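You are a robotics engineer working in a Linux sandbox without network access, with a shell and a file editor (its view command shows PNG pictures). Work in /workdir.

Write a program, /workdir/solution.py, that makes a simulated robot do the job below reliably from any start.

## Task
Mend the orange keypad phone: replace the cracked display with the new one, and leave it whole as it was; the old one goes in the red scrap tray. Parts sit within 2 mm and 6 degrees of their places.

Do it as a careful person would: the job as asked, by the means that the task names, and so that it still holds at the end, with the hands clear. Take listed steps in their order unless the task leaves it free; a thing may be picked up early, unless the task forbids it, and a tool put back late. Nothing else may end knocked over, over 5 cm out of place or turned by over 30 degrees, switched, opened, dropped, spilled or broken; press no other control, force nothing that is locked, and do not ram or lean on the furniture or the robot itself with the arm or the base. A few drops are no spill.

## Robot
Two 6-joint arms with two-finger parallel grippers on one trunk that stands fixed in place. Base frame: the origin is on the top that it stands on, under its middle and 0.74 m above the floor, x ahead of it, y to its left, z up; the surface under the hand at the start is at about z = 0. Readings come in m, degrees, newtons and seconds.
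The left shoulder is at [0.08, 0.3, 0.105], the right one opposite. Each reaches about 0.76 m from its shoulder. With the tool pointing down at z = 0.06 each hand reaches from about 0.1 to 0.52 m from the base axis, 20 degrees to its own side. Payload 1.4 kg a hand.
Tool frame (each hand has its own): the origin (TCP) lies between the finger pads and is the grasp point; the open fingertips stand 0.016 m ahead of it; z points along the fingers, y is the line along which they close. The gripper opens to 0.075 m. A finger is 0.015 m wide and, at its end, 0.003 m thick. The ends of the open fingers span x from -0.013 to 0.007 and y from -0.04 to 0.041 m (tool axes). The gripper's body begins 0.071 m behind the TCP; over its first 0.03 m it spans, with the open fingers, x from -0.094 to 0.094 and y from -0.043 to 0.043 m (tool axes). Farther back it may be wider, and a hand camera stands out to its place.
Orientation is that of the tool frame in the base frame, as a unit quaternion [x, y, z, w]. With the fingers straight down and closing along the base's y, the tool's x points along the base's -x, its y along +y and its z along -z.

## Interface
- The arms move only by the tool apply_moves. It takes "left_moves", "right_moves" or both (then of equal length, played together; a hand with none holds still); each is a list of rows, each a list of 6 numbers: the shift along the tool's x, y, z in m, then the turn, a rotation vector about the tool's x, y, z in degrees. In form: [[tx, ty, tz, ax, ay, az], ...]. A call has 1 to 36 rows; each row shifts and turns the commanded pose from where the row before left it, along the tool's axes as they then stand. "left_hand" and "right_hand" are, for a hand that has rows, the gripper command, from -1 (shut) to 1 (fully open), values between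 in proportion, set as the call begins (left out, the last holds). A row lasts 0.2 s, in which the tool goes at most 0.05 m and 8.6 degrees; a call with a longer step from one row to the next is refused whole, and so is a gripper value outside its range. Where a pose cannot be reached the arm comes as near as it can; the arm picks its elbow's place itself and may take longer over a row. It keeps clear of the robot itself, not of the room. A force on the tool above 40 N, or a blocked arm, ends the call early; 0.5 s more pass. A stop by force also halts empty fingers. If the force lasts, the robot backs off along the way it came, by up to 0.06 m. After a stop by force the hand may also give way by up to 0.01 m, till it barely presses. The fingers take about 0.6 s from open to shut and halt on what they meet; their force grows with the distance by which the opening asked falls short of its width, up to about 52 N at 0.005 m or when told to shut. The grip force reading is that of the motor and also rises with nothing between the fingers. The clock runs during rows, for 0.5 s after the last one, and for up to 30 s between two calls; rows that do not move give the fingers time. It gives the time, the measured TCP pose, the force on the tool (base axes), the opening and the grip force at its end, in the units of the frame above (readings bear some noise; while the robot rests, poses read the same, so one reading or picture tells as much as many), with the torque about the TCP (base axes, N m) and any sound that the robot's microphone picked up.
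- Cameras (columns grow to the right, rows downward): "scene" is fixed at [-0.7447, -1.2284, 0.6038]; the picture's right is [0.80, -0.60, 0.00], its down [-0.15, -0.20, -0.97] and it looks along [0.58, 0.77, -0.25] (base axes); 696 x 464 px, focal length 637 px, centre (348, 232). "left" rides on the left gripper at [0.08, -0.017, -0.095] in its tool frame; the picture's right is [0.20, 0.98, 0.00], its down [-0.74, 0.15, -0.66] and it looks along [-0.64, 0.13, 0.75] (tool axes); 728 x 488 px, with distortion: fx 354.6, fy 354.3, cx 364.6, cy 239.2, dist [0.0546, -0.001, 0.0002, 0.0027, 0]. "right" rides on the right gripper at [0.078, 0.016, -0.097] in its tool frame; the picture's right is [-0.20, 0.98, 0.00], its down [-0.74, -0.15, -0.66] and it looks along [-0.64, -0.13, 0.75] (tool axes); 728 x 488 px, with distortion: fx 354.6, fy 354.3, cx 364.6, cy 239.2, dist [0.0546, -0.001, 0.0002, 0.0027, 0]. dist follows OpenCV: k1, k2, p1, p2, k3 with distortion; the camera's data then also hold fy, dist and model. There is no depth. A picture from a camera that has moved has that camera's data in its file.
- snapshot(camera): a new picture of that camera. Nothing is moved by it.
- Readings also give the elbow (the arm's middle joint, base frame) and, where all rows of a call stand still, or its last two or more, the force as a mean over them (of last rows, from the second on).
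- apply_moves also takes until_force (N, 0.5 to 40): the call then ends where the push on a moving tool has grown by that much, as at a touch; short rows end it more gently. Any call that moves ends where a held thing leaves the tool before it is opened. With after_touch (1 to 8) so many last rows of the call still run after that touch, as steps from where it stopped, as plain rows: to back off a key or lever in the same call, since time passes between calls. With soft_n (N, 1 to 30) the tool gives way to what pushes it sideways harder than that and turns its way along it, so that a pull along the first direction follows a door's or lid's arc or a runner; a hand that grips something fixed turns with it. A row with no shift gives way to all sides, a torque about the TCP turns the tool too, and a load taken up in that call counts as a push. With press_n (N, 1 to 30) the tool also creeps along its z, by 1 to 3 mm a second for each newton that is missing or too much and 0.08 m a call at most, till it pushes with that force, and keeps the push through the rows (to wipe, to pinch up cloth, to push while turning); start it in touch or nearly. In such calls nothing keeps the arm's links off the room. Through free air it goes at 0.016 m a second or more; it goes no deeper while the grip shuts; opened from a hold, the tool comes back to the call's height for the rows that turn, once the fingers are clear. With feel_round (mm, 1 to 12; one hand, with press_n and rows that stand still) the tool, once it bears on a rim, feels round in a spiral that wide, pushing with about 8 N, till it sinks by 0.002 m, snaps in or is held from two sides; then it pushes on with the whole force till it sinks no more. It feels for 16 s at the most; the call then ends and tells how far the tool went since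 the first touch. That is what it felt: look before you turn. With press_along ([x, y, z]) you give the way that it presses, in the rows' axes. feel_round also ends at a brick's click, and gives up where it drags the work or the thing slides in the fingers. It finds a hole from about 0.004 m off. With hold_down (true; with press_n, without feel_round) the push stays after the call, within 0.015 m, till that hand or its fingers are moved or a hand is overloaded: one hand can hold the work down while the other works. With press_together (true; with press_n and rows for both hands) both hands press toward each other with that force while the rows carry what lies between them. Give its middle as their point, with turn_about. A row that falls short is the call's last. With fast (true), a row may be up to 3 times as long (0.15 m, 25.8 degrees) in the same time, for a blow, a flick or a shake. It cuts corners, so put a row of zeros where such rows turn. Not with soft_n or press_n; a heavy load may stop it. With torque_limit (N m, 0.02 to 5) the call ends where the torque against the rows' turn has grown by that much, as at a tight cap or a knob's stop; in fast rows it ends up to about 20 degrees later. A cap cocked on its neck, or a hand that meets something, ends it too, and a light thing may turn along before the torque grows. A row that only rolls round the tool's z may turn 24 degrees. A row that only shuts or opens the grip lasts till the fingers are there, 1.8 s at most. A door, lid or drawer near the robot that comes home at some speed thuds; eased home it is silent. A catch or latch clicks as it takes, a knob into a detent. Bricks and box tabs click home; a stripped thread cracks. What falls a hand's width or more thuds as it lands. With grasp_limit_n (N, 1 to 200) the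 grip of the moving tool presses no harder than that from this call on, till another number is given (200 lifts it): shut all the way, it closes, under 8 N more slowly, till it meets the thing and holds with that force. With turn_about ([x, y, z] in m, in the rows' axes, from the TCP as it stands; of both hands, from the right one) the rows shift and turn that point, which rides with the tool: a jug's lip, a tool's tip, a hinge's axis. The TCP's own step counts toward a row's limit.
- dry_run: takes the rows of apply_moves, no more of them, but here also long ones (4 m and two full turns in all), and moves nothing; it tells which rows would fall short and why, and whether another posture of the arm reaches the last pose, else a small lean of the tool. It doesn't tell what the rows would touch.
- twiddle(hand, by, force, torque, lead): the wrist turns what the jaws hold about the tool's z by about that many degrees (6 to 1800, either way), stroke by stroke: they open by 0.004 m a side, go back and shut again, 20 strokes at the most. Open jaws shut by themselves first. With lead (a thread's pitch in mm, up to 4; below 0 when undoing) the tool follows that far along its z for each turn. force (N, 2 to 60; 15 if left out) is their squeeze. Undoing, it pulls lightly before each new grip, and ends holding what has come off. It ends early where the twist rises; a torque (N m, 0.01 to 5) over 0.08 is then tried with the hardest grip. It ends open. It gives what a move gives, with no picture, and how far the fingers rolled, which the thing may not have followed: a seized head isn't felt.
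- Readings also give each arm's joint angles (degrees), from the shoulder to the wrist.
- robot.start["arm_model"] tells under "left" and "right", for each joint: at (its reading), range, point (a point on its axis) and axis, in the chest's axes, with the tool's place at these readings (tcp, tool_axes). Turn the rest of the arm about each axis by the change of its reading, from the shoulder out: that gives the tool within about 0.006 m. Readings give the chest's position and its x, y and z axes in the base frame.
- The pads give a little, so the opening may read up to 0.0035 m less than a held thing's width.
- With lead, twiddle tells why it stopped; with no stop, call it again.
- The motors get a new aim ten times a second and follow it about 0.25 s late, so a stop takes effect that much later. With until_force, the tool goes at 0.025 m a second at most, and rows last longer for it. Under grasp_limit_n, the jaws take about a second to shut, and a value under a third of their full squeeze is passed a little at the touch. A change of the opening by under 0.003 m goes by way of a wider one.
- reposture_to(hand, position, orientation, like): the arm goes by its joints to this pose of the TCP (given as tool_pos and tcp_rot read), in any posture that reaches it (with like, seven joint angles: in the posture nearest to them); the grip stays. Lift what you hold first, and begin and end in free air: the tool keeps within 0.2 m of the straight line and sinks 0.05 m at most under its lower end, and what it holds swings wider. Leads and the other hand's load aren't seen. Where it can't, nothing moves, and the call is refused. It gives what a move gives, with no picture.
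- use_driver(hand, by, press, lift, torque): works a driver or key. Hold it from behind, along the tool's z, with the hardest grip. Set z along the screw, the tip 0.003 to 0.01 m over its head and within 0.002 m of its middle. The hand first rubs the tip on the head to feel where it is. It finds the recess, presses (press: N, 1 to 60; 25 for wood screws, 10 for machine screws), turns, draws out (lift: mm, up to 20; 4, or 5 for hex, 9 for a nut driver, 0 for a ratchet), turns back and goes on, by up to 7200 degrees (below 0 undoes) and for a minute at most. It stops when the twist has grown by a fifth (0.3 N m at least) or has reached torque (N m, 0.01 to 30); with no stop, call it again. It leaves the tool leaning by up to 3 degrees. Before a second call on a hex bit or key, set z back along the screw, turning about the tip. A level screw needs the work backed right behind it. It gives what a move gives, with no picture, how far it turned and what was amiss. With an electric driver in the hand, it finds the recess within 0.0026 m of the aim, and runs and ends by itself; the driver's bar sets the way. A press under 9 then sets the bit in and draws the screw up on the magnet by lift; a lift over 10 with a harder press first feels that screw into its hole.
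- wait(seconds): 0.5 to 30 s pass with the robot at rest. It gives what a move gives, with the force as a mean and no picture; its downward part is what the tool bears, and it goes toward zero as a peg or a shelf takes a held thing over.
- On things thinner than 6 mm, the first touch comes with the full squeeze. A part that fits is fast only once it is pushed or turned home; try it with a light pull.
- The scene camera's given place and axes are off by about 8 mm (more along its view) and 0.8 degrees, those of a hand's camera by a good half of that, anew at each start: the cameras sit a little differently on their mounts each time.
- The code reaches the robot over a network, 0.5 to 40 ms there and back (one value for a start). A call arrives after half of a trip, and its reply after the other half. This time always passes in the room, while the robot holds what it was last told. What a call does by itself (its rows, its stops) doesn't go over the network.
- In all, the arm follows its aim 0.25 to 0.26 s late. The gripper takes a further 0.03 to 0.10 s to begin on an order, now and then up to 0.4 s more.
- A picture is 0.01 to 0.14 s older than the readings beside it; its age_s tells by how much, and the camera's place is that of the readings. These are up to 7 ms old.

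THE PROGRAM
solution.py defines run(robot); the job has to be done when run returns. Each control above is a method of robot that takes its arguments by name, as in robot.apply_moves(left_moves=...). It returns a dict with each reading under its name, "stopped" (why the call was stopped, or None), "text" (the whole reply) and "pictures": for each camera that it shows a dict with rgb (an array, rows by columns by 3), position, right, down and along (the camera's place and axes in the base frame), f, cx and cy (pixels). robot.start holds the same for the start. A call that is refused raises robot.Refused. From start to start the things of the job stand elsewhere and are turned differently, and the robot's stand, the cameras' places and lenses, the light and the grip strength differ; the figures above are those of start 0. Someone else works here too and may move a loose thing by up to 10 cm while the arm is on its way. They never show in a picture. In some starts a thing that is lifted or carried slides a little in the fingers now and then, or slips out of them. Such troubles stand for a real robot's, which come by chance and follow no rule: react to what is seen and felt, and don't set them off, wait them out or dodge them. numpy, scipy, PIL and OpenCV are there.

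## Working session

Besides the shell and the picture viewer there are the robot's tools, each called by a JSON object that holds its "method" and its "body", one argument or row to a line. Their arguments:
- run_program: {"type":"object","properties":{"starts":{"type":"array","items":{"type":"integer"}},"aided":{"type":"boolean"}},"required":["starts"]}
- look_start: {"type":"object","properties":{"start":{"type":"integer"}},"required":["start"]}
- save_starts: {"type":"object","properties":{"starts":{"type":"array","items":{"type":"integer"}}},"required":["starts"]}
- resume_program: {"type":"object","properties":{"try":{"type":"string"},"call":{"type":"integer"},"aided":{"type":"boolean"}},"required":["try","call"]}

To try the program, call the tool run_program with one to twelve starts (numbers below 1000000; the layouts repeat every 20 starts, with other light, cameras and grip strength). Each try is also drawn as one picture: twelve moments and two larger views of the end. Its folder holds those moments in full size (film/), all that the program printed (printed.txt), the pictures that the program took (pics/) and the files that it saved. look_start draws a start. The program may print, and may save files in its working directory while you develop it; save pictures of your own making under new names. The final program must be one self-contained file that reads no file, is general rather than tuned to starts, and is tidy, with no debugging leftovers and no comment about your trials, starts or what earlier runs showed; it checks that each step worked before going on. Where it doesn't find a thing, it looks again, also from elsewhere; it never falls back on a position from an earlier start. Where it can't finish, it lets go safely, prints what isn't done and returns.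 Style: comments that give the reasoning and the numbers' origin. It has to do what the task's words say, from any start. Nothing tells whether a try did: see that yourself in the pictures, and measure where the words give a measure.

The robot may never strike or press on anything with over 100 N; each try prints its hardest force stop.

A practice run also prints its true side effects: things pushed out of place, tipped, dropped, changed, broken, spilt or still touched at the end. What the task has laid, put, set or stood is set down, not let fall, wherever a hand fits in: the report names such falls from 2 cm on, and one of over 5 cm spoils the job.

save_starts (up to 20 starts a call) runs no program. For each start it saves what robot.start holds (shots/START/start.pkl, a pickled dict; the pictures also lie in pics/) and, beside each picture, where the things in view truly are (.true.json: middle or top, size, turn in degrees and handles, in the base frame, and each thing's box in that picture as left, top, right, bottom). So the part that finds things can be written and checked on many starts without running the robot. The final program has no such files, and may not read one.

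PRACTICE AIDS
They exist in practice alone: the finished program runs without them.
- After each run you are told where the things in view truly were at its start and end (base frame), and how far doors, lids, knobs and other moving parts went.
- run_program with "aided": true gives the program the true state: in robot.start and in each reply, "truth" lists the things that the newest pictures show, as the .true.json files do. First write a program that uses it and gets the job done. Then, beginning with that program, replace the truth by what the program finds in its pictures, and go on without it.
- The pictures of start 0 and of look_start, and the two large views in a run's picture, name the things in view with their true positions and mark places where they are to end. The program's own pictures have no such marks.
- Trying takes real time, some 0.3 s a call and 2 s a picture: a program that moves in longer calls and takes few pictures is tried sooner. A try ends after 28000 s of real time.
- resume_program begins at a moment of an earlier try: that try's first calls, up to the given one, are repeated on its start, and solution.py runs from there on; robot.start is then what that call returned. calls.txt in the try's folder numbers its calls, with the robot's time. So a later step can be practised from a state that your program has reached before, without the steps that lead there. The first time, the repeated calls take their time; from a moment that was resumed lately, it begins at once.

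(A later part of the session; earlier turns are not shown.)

{"method": "run_program", "body": {
  "starts": [12012,12113,12214,12315,12416,12517,12618,12719,12800,12901,13002,13103]
}}

```text
start 12012: the program ran to its end; ended at 296 s after 256 calls; force stops 0; side effects: none; picture: runs/047_start12012/film.png
truly, at the start (base frame, m): new display middle [0.257, 0.083, 0.016], turned -63.0 degrees; white key mat middle [0.284, 0.188, 0.038], turned -90.0 degrees; orange front cover middle [0.308, 0.188, 0.036], turned -90.0 degrees; cracked display middle [0.332, 0.188, 0.036], turned -90.0 degrees; scrap tray top [0.378, 0.038, 0.004], turned -90.0 degrees; stripped grey chassis middle [0.323, -0.352, 0.027], turned -90.0 degrees; silver shield cover middle [0.379, -0.221, 0.013], turned -90.0 degrees; beige parts board middle [0.308, 0.348, 0.007], turned -90.0 degrees; round gold buzzer motor middle [0.309, -0.227, 0.016], turned -90.0 degrees; white parts board middle [0.323, -0.187, 0.007], turned -90.0 degrees; square camera module middle [0.309, -0.179, 0.018], turned -90.0 degrees; phone rebuild leaflet middle [0.577, -0.352, 0.133], turned -90.0 degrees; teal logic board middle [0.363, -0.141, 0.016], turned -90.0 degrees; black ringer speaker middle [0.263, -0.209, 0.016], turned -90.0 degrees; blue earphone socket middle [0.309, -0.131, 0.017], turned -90.0 degrees; keypad phone leaflet middle [0.589, 0.188, 0.133], turned -93.0 degrees
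truly, at the end (base frame, m): new display middle [0.332, 0.188, 0.036], turned -90.0 degrees; white key mat middle [0.284, 0.188, 0.038], turned -90.0 degrees; steel display retainer middle [0.329, 0.188, 0.037], turned -90.0 degrees; orange front cover middle [0.308, 0.188, 0.036], turned -90.0 degrees; cracked display middle [0.379, 0.037, 0.006], turned -90.0 degrees; scrap tray top [0.378, 0.038, 0.004], turned -90.0 degrees; stripped grey chassis middle [0.323, -0.352, 0.027], turned -90.0 degrees; silver shield cover middle [0.379, -0.221, 0.013], turned -90.0 degrees; round gold buzzer motor middle [0.309, -0.227, 0.016], turned -90.0 degrees; black spares board middle [0.257, 0.083, 0.007], turned -63.0 degrees; white parts board middle [0.323, -0.187, 0.007], turned -90.0 degrees; square camera module middle [0.309, -0.179, 0.018], turned -90.0 degrees; phone rebuild leaflet middle [0.577, -0.352, 0.133], turned -90.0 degrees; teal logic board middle [0.363, -0.141, 0.016], turned -90.0 degrees; beige parts board middle [0.308, 0.348, 0.007], turned -90.0 degrees; black ringer speaker middle [0.263, -0.209, 0.016], turned -90.0 degrees
Done: the phone has its new display, and the cracked one lies in the scrap tray.

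start 12113: the program ran to its end; ended at 286 s after 242 calls; force stops 0; side effects: none; picture: runs/047_start12113/film.png
truly, at the start (base frame, m): new display middle [0.201, 0.046, 0.016], turned -85.0 degrees; white key mat middle [0.234, 0.188, 0.038], turned -90.0 degrees; green keypad phone body middle [0.258, 0.188, 0.031], turned -90.0 degrees; orange front cover middle [0.258, 0.188, 0.036], turned -90.0 degrees; cracked display middle [0.282, 0.188, 0.036], turned -90.0 degrees; scrap tray top [0.328, 0.038, 0.004], turned -90.0 degrees; keypad phone leaflet middle [0.511, 0.254, 0.133], turned -89.0 degrees; phone rebuild leaflet middle [0.527, -0.352, 0.133], turned -90.0 degrees; silver shield cover middle [0.329, -0.221, 0.013], turned -90.0 degrees; stripped grey chassis middle [0.273, -0.352, 0.027], turned -90.0 degrees; beige parts board middle [0.258, 0.348, 0.007], turned -90.0 degrees; round gold buzzer motor middle [0.259, -0.227, 0.016], turned -90.0 degrees; teal logic board middle [0.313, -0.141, 0.016], turned -90.0 degrees; white parts board middle [0.273, -0.187, 0.007], turned -90.0 degrees; square camera module middle [0.259, -0.179, 0.018], turned -90.0 degrees; grey parts board middle [0.273, -0.517, 0.009], turned -90.0 degrees
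truly, at the end (base frame, m): new display middle [0.282, 0.188, 0.036], turned -90.0 degrees; white key mat middle [0.234, 0.188, 0.038], turned -90.0 degrees; green keypad phone body middle [0.258, 0.188, 0.031], turned -90.0 degrees; steel display retainer middle [0.279, 0.188, 0.037], turned -90.0 degrees; orange front cover middle [0.258, 0.188, 0.036], turned -90.0 degrees; cracked display middle [0.329, 0.038, 0.006], turned -90.0 degrees; scrap tray top [0.328, 0.038, 0.004], turned -90.0 degrees; phone rebuild leaflet middle [0.527, -0.352, 0.133], turned -90.0 degrees; silver shield cover middle [0.329, -0.221, 0.013], turned -90.0 degrees; stripped grey chassis middle [0.273, -0.352, 0.027], turned -90.0 degrees; round gold buzzer motor middle [0.259, -0.227, 0.016], turned -90.0 degrees; black spares board middle [0.201, 0.046, 0.007], turned -85.0 degrees; beige parts board middle [0.258, 0.348, 0.007], turned -90.0 degrees; teal logic board middle [0.313, -0.141, 0.016], turned -90.0 degrees; red scrap tray middle [0.328, 0.038, 0.01], turned -90.0 degrees; white parts board middle [0.273, -0.187, 0.007], turned -90.0 degrees
Done: the phone has its new display, and the cracked one lies in the scrap tray.

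start 12214: the program ran to its end; ended at 284 s after 247 calls; force stops 0; side effects: none; picture: runs/047_start12214/film.png
truly, at the start (base frame, m): new display middle [0.255, 0.128, 0.016], turned -73.0 degrees; white key mat middle [0.284, 0.288, 0.038], turned -90.0 degrees; green keypad phone body middle [0.308, 0.288, 0.031], turned -90.0 degrees; steel display retainer middle [0.329, 0.288, 0.037], turned -90.0 degrees; orange front cover middle [0.308, 0.288, 0.036], turned -90.0 degrees; cracked display middle [0.332, 0.288, 0.036], turned -90.0 degrees; scrap tray top [0.378, 0.138, 0.004], turned -90.0 degrees; stripped grey chassis middle [0.323, -0.252, 0.027], turned -90.0 degrees; phone rebuild leaflet middle [0.577, -0.252, 0.133], turned -90.0 degrees; grey parts board middle [0.323, -0.417, 0.009], turned -90.0 degrees; keypad phone leaflet middle [0.588, 0.349, 0.133], turned -98.0 degrees; red scrap tray middle [0.378, 0.138, 0.01], turned -90.0 degrees; beige parts board middle [0.308, 0.448, 0.007], turned -90.0 degrees; silver shield cover middle [0.379, -0.121, 0.013], turned -90.0 degrees; round gold buzzer motor middle [0.309, -0.127, 0.016], turned -90.0 degrees; black spares board middle [0.255, 0.128, 0.007], turned -73.0 degrees
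truly, at the end (base frame, m): new display middle [0.332, 0.288, 0.036], turned -90.0 degrees; white key mat middle [0.284, 0.288, 0.038], turned -90.0 degrees; green keypad phone body middle [0.308, 0.288, 0.031], turned -90.0 degrees; steel display retainer middle [0.329, 0.288, 0.037], turned -90.0 degrees; orange front cover middle [0.308, 0.288, 0.036], turned -90.0 degrees; cracked display middle [0.379, 0.138, 0.006], turned -90.0 degrees; scrap tray top [0.378, 0.138, 0.004], turned -90.0 degrees; stripped grey chassis middle [0.323, -0.252, 0.027], turned -90.0 degrees; phone rebuild leaflet middle [0.577, -0.252, 0.133], turned -90.0 degrees; grey parts board middle [0.323, -0.417, 0.009], turned -90.0 degrees; beige parts board middle [0.308, 0.448, 0.007], turned -90.0 degrees; red scrap tray middle [0.378, 0.138, 0.01], turned -90.0 degrees; black spares board middle [0.255, 0.128, 0.007], turned -73.0 degrees; silver shield cover middle [0.379, -0.121, 0.013], turned -90.0 degrees; round gold buzzer motor middle [0.309, -0.127, 0.016], turned -90.0 degrees; white parts board middle [0.323, -0.087, 0.007], turned -90.0 degrees
Done: the phone has its new display, and the cracked one lies in the scrap tray.

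start 12315: the program ran to its end; ended at 305 s after 255 calls; force stops 0; side effects: none; picture: runs/047_start12315/film.png
truly, at the start (base frame, m): new display middle [0.225, 0.126, 0.016], turned -81.0 degrees; white key mat middle [0.284, 0.238, 0.038], turned -90.0 degrees; green keypad phone body middle [0.308, 0.238, 0.031], turned -90.0 degrees; steel display retainer middle [0.329, 0.238, 0.037], turned -90.0 degrees; orange front cover middle [0.308, 0.238, 0.036], turned -90.0 degrees; cracked display middle [0.332, 0.238, 0.036], turned -90.0 degrees; scrap tray top [0.378, 0.088, 0.004], turned -90.0 degrees; stripped grey chassis middle [0.323, -0.302, 0.027], turned -90.0 degrees; silver shield cover middle [0.379, -0.171, 0.013], turned -90.0 degrees; beige parts board middle [0.308, 0.398, 0.007], turned -90.0 degrees; phone rebuild leaflet middle [0.577, -0.302, 0.133], turned -90.0 degrees; round gold buzzer motor middle [0.309, -0.177, 0.016], turned -90.0 degrees; keypad phone leaflet middle [0.598, 0.22, 0.133], turned -84.0 degrees; white parts board middle [0.323, -0.137, 0.007], turned -90.0 degrees; square camera module middle [0.309, -0.129, 0.018], turned -90.0 degrees; black ringer speaker middle [0.263, -0.159, 0.016], turned -90.0 degrees
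truly, at the end (base frame, m): new display middle [0.332, 0.238, 0.036], turned -90.0 degrees; white key mat middle [0.284, 0.238, 0.038], turned -90.0 degrees; green keypad phone body middle [0.308, 0.238, 0.031], turned -90.0 degrees; steel display retainer middle [0.329, 0.238, 0.037], turned -90.0 degrees; orange front cover middle [0.308, 0.238, 0.036], turned -90.0 degrees; cracked display middle [0.381, 0.088, 0.006], turned -90.0 degrees; scrap tray top [0.378, 0.088, 0.004], turned -90.0 degrees; stripped grey chassis middle [0.323, -0.302, 0.027], turned -90.0 degrees; silver shield cover middle [0.379, -0.171, 0.013], turned -90.0 degrees; phone rebuild leaflet middle [0.577, -0.302, 0.133], turned -90.0 degrees; black spares board middle [0.225, 0.126, 0.007], turned -81.0 degrees; round gold buzzer motor middle [0.309, -0.177, 0.016], turned -90.0 degrees; beige parts board middle [0.308, 0.398, 0.007], turned -90.0 degrees; red scrap tray middle [0.378, 0.088, 0.01], turned -90.0 degrees; white parts board middle [0.323, -0.137, 0.007], turned -90.0 degrees; square camera module middle [0.309, -0.129, 0.018], turned -90.0 degrees
Done: the phone has its new display, and the cracked one lies in the scrap tray.

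start 12416: the program ran to its end; ended at 284 s after 246 calls; force stops 0; side effects: none; picture: runs/047_start12416/film.png
truly, at the start (base frame, m): new display middle [0.149, 0.057, 0.016], turned -120.0 degrees; white key mat middle [0.234, 0.188, 0.038], turned -90.0 degrees; orange front cover middle [0.258, 0.188, 0.036], turned -90.0 degrees; scrap tray top [0.328, 0.038, 0.004], turned -90.0 degrees; phone rebuild leaflet middle [0.527, -0.352, 0.133], turned -90.0 degrees; stripped grey chassis middle [0.273, -0.352, 0.027], turned -90.0 degrees; beige parts board middle [0.258, 0.348, 0.007], turned -90.0 degrees; teal logic board middle [0.313, -0.141, 0.016], turned -90.0 degrees; white parts board middle [0.273, -0.187, 0.007], turned -90.0 degrees; keypad phone leaflet middle [0.568, 0.12, 0.133], turned -91.0 degrees; grey parts board middle [0.273, -0.517, 0.009], turned -90.0 degrees; red scrap tray middle [0.328, 0.038, 0.01], turned -90.0 degrees; slim black battery middle [0.197, -0.517, 0.017], turned 0.0 degrees; black spares board middle [0.149, 0.057, 0.007], turned -120.0 degrees
truly, at the end (base frame, m): new display middle [0.282, 0.188, 0.036], turned -90.0 degrees; white key mat middle [0.234, 0.188, 0.038], turned -90.0 degrees; steel display retainer middle [0.279, 0.188, 0.037], turned -90.0 degrees; orange front cover middle [0.258, 0.188, 0.036], turned -90.0 degrees; cracked display middle [0.329, 0.038, 0.006], turned -90.0 degrees; scrap tray top [0.328, 0.038, 0.004], turned -90.0 degrees; phone rebuild leaflet middle [0.527, -0.352, 0.133], turned -90.0 degrees; stripped grey chassis middle [0.273, -0.352, 0.027], turned -90.0 degrees; beige parts board middle [0.258, 0.348, 0.007], turned -90.0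 degrees; teal logic board middle [0.313, -0.141, 0.016], turned -90.0 degrees; red scrap tray middle [0.328, 0.038, 0.01], turned -90.0 degrees; black spares board middle [0.149, 0.057, 0.007], turned -120.0 degrees; white parts board middle [0.273, -0.187, 0.007], turned -90.0 degrees; grey parts board middle [0.273, -0.517, 0.009], turned -90.0 degrees; keypad phone leaflet middle [0.568, 0.12, 0.133], turned -91.0 degrees; slim black battery middle [0.197, -0.517, 0.017], turned 0.0 degrees
Done: the phone has its new display, and the cracked one lies in the scrap tray.

start 12517: the program ran to its end; ended at 318 s after 255 calls; force stops 0; side effects: none; picture: runs/047_start12517/film.png
truly, at the start (base frame, m): new display middle [0.207, 0.083, 0.016], turned -88.0 degrees; white key mat middle [0.234, 0.288, 0.038], turned -90.0 degrees; green keypad phone body middle [0.258, 0.288, 0.031], turned -90.0 degrees; orange front cover middle [0.258, 0.288, 0.036], turned -90.0 degrees; cracked display middle [0.282, 0.288, 0.036], turned -90.0 degrees; scrap tray top [0.337, 0.185, 0.004], turned 117.0 degrees; phone rebuild leaflet middle [0.527, -0.252, 0.133], turned -90.0 degrees; keypad phone leaflet middle [0.548, 0.242, 0.133], turned -86.0 degrees; stripped grey chassis middle [0.273, -0.252, 0.027], turned -90.0 degrees; red scrap tray middle [0.337, 0.185, 0.01], turned 117.0 degrees; grey parts board middle [0.273, -0.417, 0.009], turned -90.0 degrees; beige parts board middle [0.258, 0.448, 0.007], turned -90.0 degrees; white parts board middle [0.273, -0.087, 0.007], turned -90.0 degrees; square camera module middle [0.259, -0.079, 0.018], turned -90.0 degrees; teal logic board middle [0.313, -0.041, 0.016], turned -90.0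 degrees; black ringer speaker middle [0.213, -0.109, 0.016], turned -90.0 degrees
truly, at the end (base frame, m): new display middle [0.282, 0.288, 0.036], turned -90.0 degrees; white key mat middle [0.234, 0.288, 0.038], turned -90.0 degrees; green keypad phone body middle [0.258, 0.288, 0.031], turned -90.0 degrees; steel display retainer middle [0.279, 0.288, 0.037], turned -90.0 degrees; orange front cover middle [0.258, 0.288, 0.036], turned -90.0 degrees; cracked display middle [0.339, 0.186, 0.006], turned -90.0 degrees; scrap tray top [0.337, 0.185, 0.004], turned 117.0 degrees; phone rebuild leaflet middle [0.527, -0.252, 0.133], turned -90.0 degrees; stripped grey chassis middle [0.273, -0.252, 0.027], turned -90.0 degrees; red scrap tray middle [0.337, 0.185, 0.01], turned 117.0 degrees; beige parts board middle [0.258, 0.448, 0.007], turned -90.0 degrees; grey parts board middle [0.273, -0.417, 0.009], turned -90.0 degrees; black spares board middle [0.207, 0.083, 0.007], turned -88.0 degrees; white parts board middle [0.273, -0.087, 0.007], turned -90.0 degrees; square camera module middle [0.259, -0.079, 0.018], turned -90.0 degrees; teal logic board middle [0.313, -0.041, 0.016], turned -90.0 degrees
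Done: the phone has its new display, and the cracked one lies in the scrap tray.

start 12618: the program ran to its end; ended at 319 s after 274 calls; force stops 0; side effects: none; picture: runs/047_start12618/film.png
truly, at the start (base frame, m): new display middle [0.188, 0.247, 0.016], turned -98.0 degrees; white key mat middle [0.284, 0.338, 0.038], turned -90.0 degrees; green keypad phone body middle [0.308, 0.338, 0.031], turned -90.0 degrees; steel display retainer middle [0.329, 0.338, 0.037], turned -90.0 degrees; orange front cover middle [0.308, 0.338, 0.036], turned -90.0 degrees; cracked display middle [0.332, 0.338, 0.036], turned -90.0 degrees; scrap tray top [0.363, 0.241, 0.004], turned -179.0 degrees; red scrap tray middle [0.363, 0.241, 0.01], turned -179.0 degrees; keypad phone leaflet middle [0.552, 0.306, 0.133], turned -94.0 degrees; stripped grey chassis middle [0.323, -0.202, 0.027], turned -90.0 degrees; grey parts board middle [0.323, -0.367, 0.009], turned -90.0 degrees; slim black battery middle [0.247, -0.367, 0.017], turned 0.0 degrees; phone rebuild leaflet middle [0.577, -0.202, 0.133], turned -90.0 degrees; black spares board middle [0.188, 0.247, 0.007], turned -98.0 degrees; beige parts board middle [0.308, 0.498, 0.007], turned -90.0 degrees; silver shield cover middle [0.379, -0.071, 0.013], turned -90.0 degrees
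truly, at the end (base frame, m): new display middle [0.332, 0.338, 0.036], turned -90.0 degrees; white key mat middle [0.284, 0.338, 0.038], turned -90.0 degrees; green keypad phone body middle [0.308, 0.338, 0.031], turned -90.0 degrees; steel display retainer middle [0.329, 0.338, 0.037], turned -90.0 degrees; orange front cover middle [0.308, 0.338, 0.036], turned -90.0 degrees; cracked display middle [0.368, 0.24, 0.006], turned -90.0 degrees; scrap tray top [0.363, 0.241, 0.004], turned -179.0 degrees; stripped grey chassis middle [0.323, -0.202, 0.027], turned -90.0 degrees; red scrap tray middle [0.363, 0.241, 0.01], turned -179.0 degrees; grey parts board middle [0.323, -0.367, 0.009], turned -90.0 degrees; black spares board middle [0.188, 0.247, 0.007], turned -98.0 degrees; beige parts board middle [0.308, 0.498, 0.007], turned -90.0 degrees; slim black battery middle [0.247, -0.367, 0.017], turned 0.0 degrees; phone rebuild leaflet middle [0.577, -0.202, 0.133], turned -90.0 degrees; keypad phone leaflet middle [0.552, 0.306, 0.133], turned -94.0 degrees; silver shield cover middle [0.379, -0.071, 0.013], turned -90.0 degrees
Done: the phone has its new display, and the cracked one lies in the scrap tray.

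start 12719: the program ran to its end; ended at 282 s after 247 calls; force stops 0; side effects: none; picture: runs/047_start12719/film.png
truly, at the start (base frame, m): new display middle [0.199, 0.172, 0.016], turned -95.0 degrees; white key mat middle [0.234, 0.288, 0.038], turned -90.0 degrees; green keypad phone body middle [0.258, 0.288, 0.031], turned -90.0 degrees; orange front cover middle [0.258, 0.288, 0.036], turned -90.0 degrees; cracked display middle [0.282, 0.288, 0.036], turned -90.0 degrees; scrap tray top [0.323, 0.182, 0.004], turned -71.0 degrees; phone rebuild leaflet middle [0.527, -0.252, 0.133], turned -90.0 degrees; keypad phone leaflet middle [0.523, 0.228, 0.133], turned -91.0 degrees; stripped grey chassis middle [0.273, -0.252, 0.027], turned -90.0 degrees; red scrap tray middle [0.323, 0.182, 0.01], turned -71.0 degrees; grey parts board middle [0.273, -0.417, 0.009], turned -90.0 degrees; silver shield cover middle [0.329, -0.121, 0.013], turned -90.0 degrees; beige parts board middle [0.258, 0.448, 0.007], turned -90.0 degrees; round gold buzzer motor middle [0.259, -0.127, 0.016], turned -90.0 degrees; black spares board middle [0.199, 0.172, 0.007], turned -95.0 degrees; white parts board middle [0.273, -0.087, 0.007], turned -90.0 degrees
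truly, at the end (base frame, m): new display middle [0.282, 0.288, 0.036], turned -90.0 degrees; white key mat middle [0.234, 0.288, 0.038], turned -90.0 degrees; green keypad phone body middle [0.258, 0.288, 0.031], turned -90.0 degrees; steel display retainer middle [0.279, 0.288, 0.037], turned -91.0 degrees; orange front cover middle [0.258, 0.288, 0.036], turned -90.0 degrees; cracked display middle [0.323, 0.181, 0.006], turned -90.0 degrees; scrap tray top [0.323, 0.182, 0.004], turned -71.0 degrees; phone rebuild leaflet middle [0.527, -0.252, 0.133], turned -90.0 degrees; red scrap tray middle [0.323, 0.182, 0.01], turned -71.0 degrees; stripped grey chassis middle [0.273, -0.252, 0.027], turned -90.0 degrees; black spares board middle [0.199, 0.172, 0.007], turned -95.0 degrees; beige parts board middle [0.258, 0.448, 0.007], turned -90.0 degrees; grey parts board middle [0.273, -0.417, 0.009], turned -90.0 degrees; silver shield cover middle [0.329, -0.121, 0.013], turned -90.0 degrees; round gold buzzer motor middle [0.259, -0.127, 0.016], turned -90.0 degrees; keypad phone leaflet middle [0.523, 0.228, 0.133], turned -91.0 degrees
Done: the phone has its new display, and the cracked one lies in the scrap tray.

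start 12800: the program ran to its end; ended at 273 s after 239 calls; force stops 0; side effects: none; picture: runs/047_start12800/film.png
truly, at the start (base frame, m): new display middle [0.157, 0.071, 0.016], turned -86.0 degrees; white key mat middle [0.184, 0.188, 0.038], turned -90.0 degrees; green keypad phone body middle [0.208, 0.188, 0.031], turned -90.0 degrees; orange front cover middle [0.208, 0.188, 0.036], turned -90.0 degrees; cracked display middle [0.232, 0.188, 0.036], turned -90.0 degrees; scrap tray top [0.278, 0.038, 0.004], turned -90.0 degrees; silver shield cover middle [0.279, -0.221, 0.013], turned -90.0 degrees; stripped grey chassis middle [0.223, -0.352, 0.027], turned -90.0 degrees; phone rebuild leaflet middle [0.477, -0.352, 0.133], turned -90.0 degrees; white parts board middle [0.223, -0.187, 0.007], turned -90.0 degrees; keypad phone leaflet middle [0.511, 0.15, 0.133], turned -85.0 degrees; teal logic board middle [0.263, -0.141, 0.016], turned -90.0 degrees; beige parts board middle [0.208, 0.348, 0.007], turned -90.0 degrees; grey parts board middle [0.223, -0.517, 0.009], turned -90.0 degrees; slim black battery middle [0.147, -0.517, 0.017], turned 0.0 degrees; red scrap tray middle [0.278, 0.038, 0.01], turned -90.0 degrees
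truly, at the end (base frame, m): new display middle [0.232, 0.188, 0.036], turned -90.0 degrees; white key mat middle [0.184, 0.188, 0.038], turned -90.0 degrees; green keypad phone body middle [0.208, 0.188, 0.031], turned -90.0 degrees; steel display retainer middle [0.229, 0.188, 0.037], turned -90.0 degrees; orange front cover middle [0.208, 0.188, 0.036], turned -90.0 degrees; cracked display middle [0.277, 0.037, 0.006], turned -90.0 degrees; scrap tray top [0.278, 0.038, 0.004], turned -90.0 degrees; silver shield cover middle [0.279, -0.221, 0.013], turned -90.0 degrees; stripped grey chassis middle [0.223, -0.352, 0.027], turned -90.0 degrees; black spares board middle [0.157, 0.071, 0.007], turned -86.0 degrees; phone rebuild leaflet middle [0.477, -0.352, 0.133], turned -90.0 degrees; white parts board middle [0.223, -0.187, 0.007], turned -90.0 degrees; teal logic board middle [0.263, -0.141, 0.016], turned -90.0 degrees; beige parts board middle [0.208, 0.348, 0.007], turned -90.0 degrees; red scrap tray middle [0.278, 0.038, 0.01], turned -90.0 degrees; grey parts board middle [0.223, -0.517, 0.009], turned -90.0 degrees
Done: the phone has its new display, and the cracked one lies in the scrap tray.

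start 12901: the program ran to its end; ended at 357 s after 291 calls; force stops 0; side effects: none; picture: runs/047_start12901/film.png
truly, at the start (base frame, m): new display middle [0.199, 0.208, 0.016], turned -104.0 degrees; white key mat middle [0.284, 0.338, 0.038], turned -90.0 degrees; green keypad phone body middle [0.308, 0.338, 0.031], turned -90.0 degrees; steel display retainer middle [0.329, 0.338, 0.037], turned -90.0 degrees; orange front cover middle [0.308, 0.338, 0.036], turned -90.0 degrees; cracked display middle [0.332, 0.338, 0.036], turned -90.0 degrees; scrap tray top [0.361, 0.193, 0.004], turned 78.0 degrees; stripped grey chassis middle [0.323, -0.202, 0.027], turned -90.0 degrees; red scrap tray middle [0.361, 0.193, 0.01], turned 78.0 degrees; grey parts board middle [0.323, -0.367, 0.009], turned -90.0 degrees; keypad phone leaflet middle [0.576, 0.354, 0.133], turned -96.0 degrees; slim black battery middle [0.247, -0.367, 0.017], turned 0.0 degrees; phone rebuild leaflet middle [0.577, -0.202, 0.133], turned -90.0 degrees; black spares board middle [0.199, 0.208, 0.007], turned -104.0 degrees; beige parts board middle [0.308, 0.498, 0.007], turned -90.0 degrees; silver shield cover middle [0.379, -0.071, 0.013], turned -90.0 degrees
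truly, at the end (base frame, m): new display middle [0.332, 0.338, 0.036], turned -90.0 degrees; white key mat middle [0.284, 0.338, 0.038], turned -90.0 degrees; green keypad phone body middle [0.308, 0.338, 0.031], turned -90.0 degrees; steel display retainer middle [0.329, 0.338, 0.037], turned -90.0 degrees; orange front cover middle [0.308, 0.338, 0.036], turned -90.0 degrees; cracked display middle [0.361, 0.193, 0.006], turned -90.0 degrees; scrap tray top [0.361, 0.193, 0.004], turned 78.0 degrees; stripped grey chassis middle [0.323, -0.202, 0.027], turned -90.0 degrees; grey parts board middle [0.323, -0.367, 0.009], turned -90.0 degrees; red scrap tray middle [0.361, 0.193, 0.01], turned 78.0 degrees; beige parts board middle [0.308, 0.498, 0.007], turned -90.0 degrees; slim black battery middle [0.247, -0.367, 0.017], turned 0.0 degrees; phone rebuild leaflet middle [0.577, -0.202, 0.133], turned -90.0 degrees; black spares board middle [0.199, 0.208, 0.007], turned -104.0 degrees; silver shield cover middle [0.379, -0.071, 0.013], turned -90.0 degrees; keypad phone leaflet middle [0.576, 0.354, 0.133], turned -96.0 degrees
Done: the phone has its new display, and the cracked one lies in the scrap tray.

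start 13002: the program ran to its end; ended at 290 s after 246 calls; force stops 0; side effects: none; picture: runs/047_start13002/film.png
truly, at the start (base frame, m): new display middle [0.165, 0.096, 0.016], turned -107.0 degrees; white key mat middle [0.234, 0.188, 0.038], turned -90.0 degrees; green keypad phone body middle [0.258, 0.188, 0.031], turned -90.0 degrees; orange front cover middle [0.258, 0.188, 0.036], turned -90.0 degrees; cracked display middle [0.282, 0.188, 0.036], turned -90.0 degrees; scrap tray top [0.328, 0.038, 0.004], turned -90.0 degrees; phone rebuild leaflet middle [0.527, -0.352, 0.133], turned -90.0 degrees; silver shield cover middle [0.329, -0.221, 0.013], turned -90.0 degrees; keypad phone leaflet middle [0.538, 0.23, 0.133], turned -90.0 degrees; stripped grey chassis middle [0.273, -0.352, 0.027], turned -90.0 degrees; beige parts board middle [0.258, 0.348, 0.007], turned -90.0 degrees; white parts board middle [0.273, -0.187, 0.007], turned -90.0 degrees; grey parts board middle [0.273, -0.517, 0.009], turned -90.0 degrees; red scrap tray middle [0.328, 0.038, 0.01], turned -90.0 degrees; slim black battery middle [0.197, -0.517, 0.017], turned 0.0 degrees; black spares board middle [0.165, 0.096, 0.007], turned -107.0 degrees
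truly, at the end (base frame, m): new display middle [0.282, 0.188, 0.036], turned -90.0 degrees; white key mat middle [0.234, 0.188, 0.038], turned -90.0 degrees; green keypad phone body middle [0.258, 0.188, 0.031], turned -90.0 degrees; steel display retainer middle [0.279, 0.188, 0.037], turned -90.0 degrees; orange front cover middle [0.258, 0.188, 0.036], turned -90.0 degrees; cracked display middle [0.329, 0.038, 0.006], turned -90.0 degrees; scrap tray top [0.328, 0.038, 0.004], turned -90.0 degrees; phone rebuild leaflet middle [0.527, -0.352, 0.133], turned -90.0 degrees; silver shield cover middle [0.329, -0.221, 0.013], turned -90.0 degrees; stripped grey chassis middle [0.273, -0.352, 0.027], turned -90.0 degrees; black spares board middle [0.165, 0.096, 0.007], turned -107.0 degrees; red scrap tray middle [0.328, 0.038, 0.01], turned -90.0 degrees; beige parts board middle [0.258, 0.348, 0.007], turned -90.0 degrees; white parts board middle [0.273, -0.187, 0.007], turned -90.0 degrees; keypad phone leaflet middle [0.538, 0.23, 0.133], turned -90.0 degrees; grey parts board middle [0.273, -0.517, 0.009], turned -90.0 degrees
Done: the phone has its new display, and the cracked one lies in the scrap tray.

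start 13103: the program ran to its end; ended at 281 s after 238 calls; force stops 0; side effects: none; picture: runs/047_start13103/film.png
truly, at the start (base frame, m): new display middle [0.149, 0.2, 0.016], turned -99.0 degrees; white key mat middle [0.234, 0.288, 0.038], turned -90.0 degrees; orange front cover middle [0.258, 0.288, 0.036], turned -90.0 degrees; cracked display middle [0.282, 0.288, 0.036], turned -90.0 degrees; scrap tray top [0.328, 0.138, 0.004], turned -90.0 degrees; keypad phone leaflet middle [0.529, 0.296, 0.133], turned -83.0 degrees; phone rebuild leaflet middle [0.527, -0.252, 0.133], turned -90.0 degrees; red scrap tray middle [0.328, 0.138, 0.01], turned -90.0 degrees; grey parts board middle [0.273, -0.417, 0.009], turned -90.0 degrees; silver shield cover middle [0.329, -0.121, 0.013], turned -90.0 degrees; beige parts board middle [0.258, 0.448, 0.007], turned -90.0 degrees; round gold buzzer motor middle [0.259, -0.127, 0.016], turned -90.0 degrees; white parts board middle [0.273, -0.087, 0.007], turned -90.0 degrees; square camera module middle [0.259, -0.079, 0.018], turned -90.0 degrees; teal logic board middle [0.313, -0.041, 0.016], turned -90.0 degrees; black ringer speaker middle [0.213, -0.109, 0.016], turned -90.0 degrees
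truly, at the end (base frame, m): new display middle [0.282, 0.288, 0.036], turned -90.0 degrees; white key mat middle [0.234, 0.288, 0.038], turned -90.0 degrees; steel display retainer middle [0.279, 0.288, 0.037], turned -90.0 degrees; orange front cover middle [0.258, 0.288, 0.036], turned -90.0 degrees; cracked display middle [0.329, 0.136, 0.006], turned -90.0 degrees; scrap tray top [0.328, 0.138, 0.004], turned -90.0 degrees; phone rebuild leaflet middle [0.527, -0.252, 0.133], turned -90.0 degrees; black spares board middle [0.149, 0.2, 0.007], turned -99.0 degrees; beige parts board middle [0.258, 0.448, 0.007], turned -90.0 degrees; red scrap tray middle [0.328, 0.138, 0.01], turned -90.0 degrees; grey parts board middle [0.273, -0.417, 0.009], turned -90.0 degrees; silver shield cover middle [0.329, -0.121, 0.013], turned -90.0 degrees; round gold buzzer motor middle [0.259, -0.127, 0.016], turned -90.0 degrees; keypad phone leaflet middle [0.529, 0.296, 0.133], turned -83.0 degrees; white parts board middle [0.273, -0.087, 0.007], turned -90.0 degrees; square camera module middle [0.259, -0.079, 0.018], turned -90.0 degrees
Done: the phone has its new display, and the cracked one lies in the scrap tray.
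```

View /workdir/runs/047_start12901/film.png

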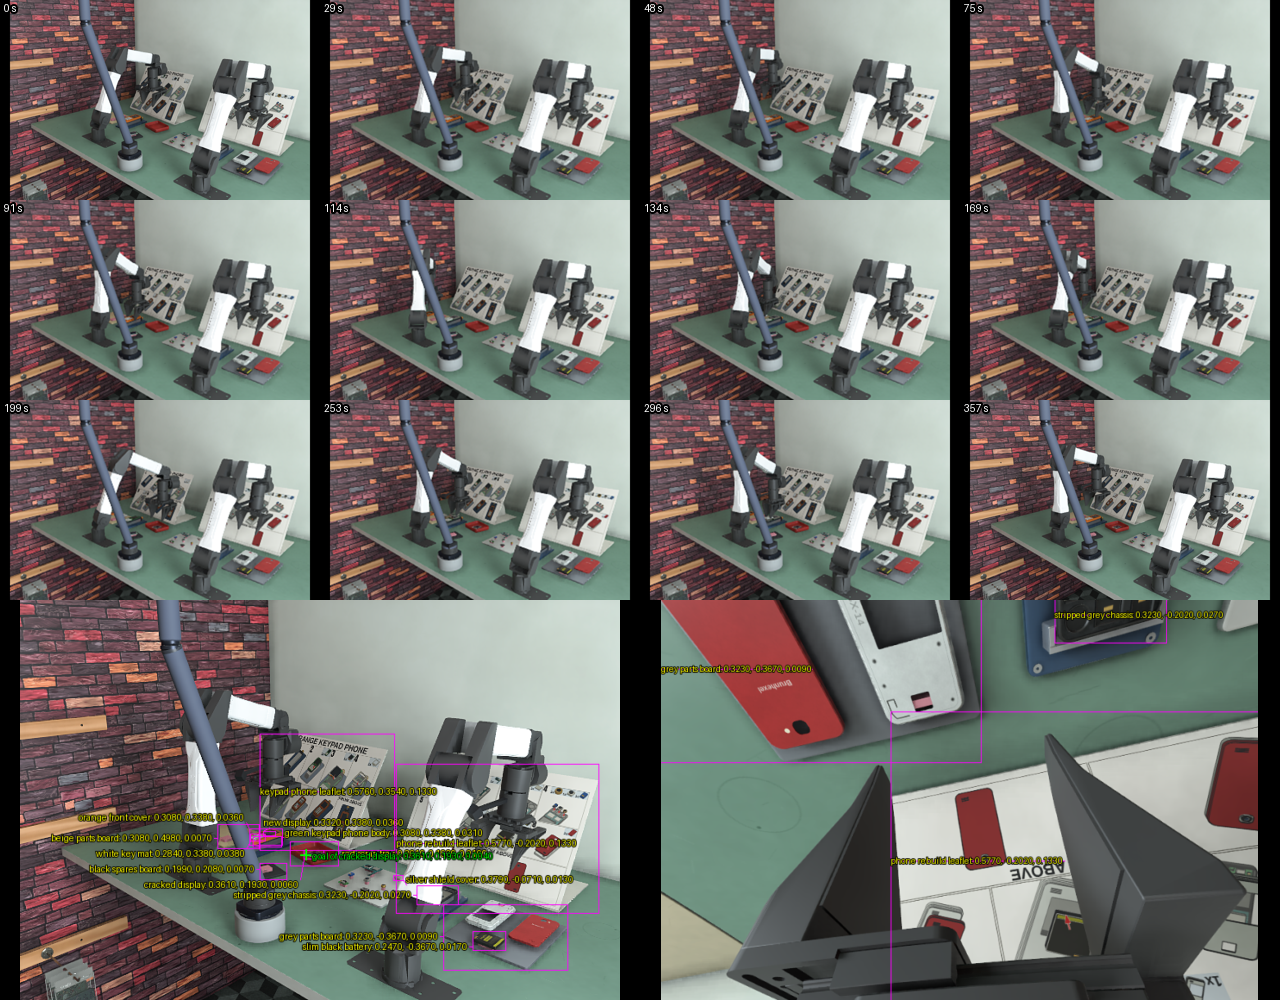

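```bash
cd /workdir; md5sum solution.py runs/047_start12901/solution.py; cat runs/047_*/printed.txt | sort | uniq -c
```

```text
e3f0271732a59eec14cfbd186bb98f69  solution.py
e3f0271732a59eec14cfbd186bb98f69  runs/047_start12901/solution.py
     12 Done: the phone has its new display, and the cracked one lies in the scrap tray.
```

```bash
cd /workdir && python3 - <<'EOF'
import glob,cv2,numpy as np
a=[]
for d in sorted(glob.glob('runs/047_*')):
    f=sorted(glob.glob(d+'/pics/*_left.png'))[-1]
    i=cv2.imread(f)[40:300,230:500].copy(); cv2.putText(i,d.split('start')[1],(4,16),0,0.55,(0,255,255),2); a.append(i)
cv2.imwrite('v/m.jpg',np.vstack([np.hstack(a[:6]),np.hstack(a[6:])]),[1,90])
EOF
```

```text
(no output)
```

View /workdir/v/m.jpg

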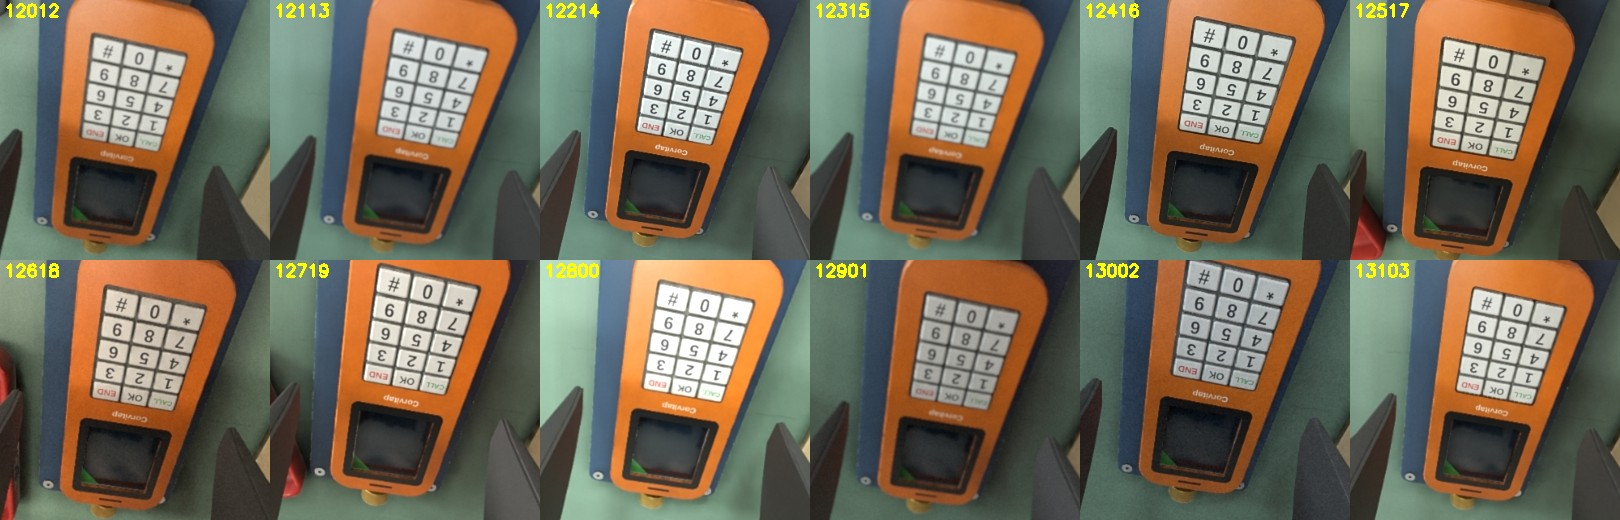

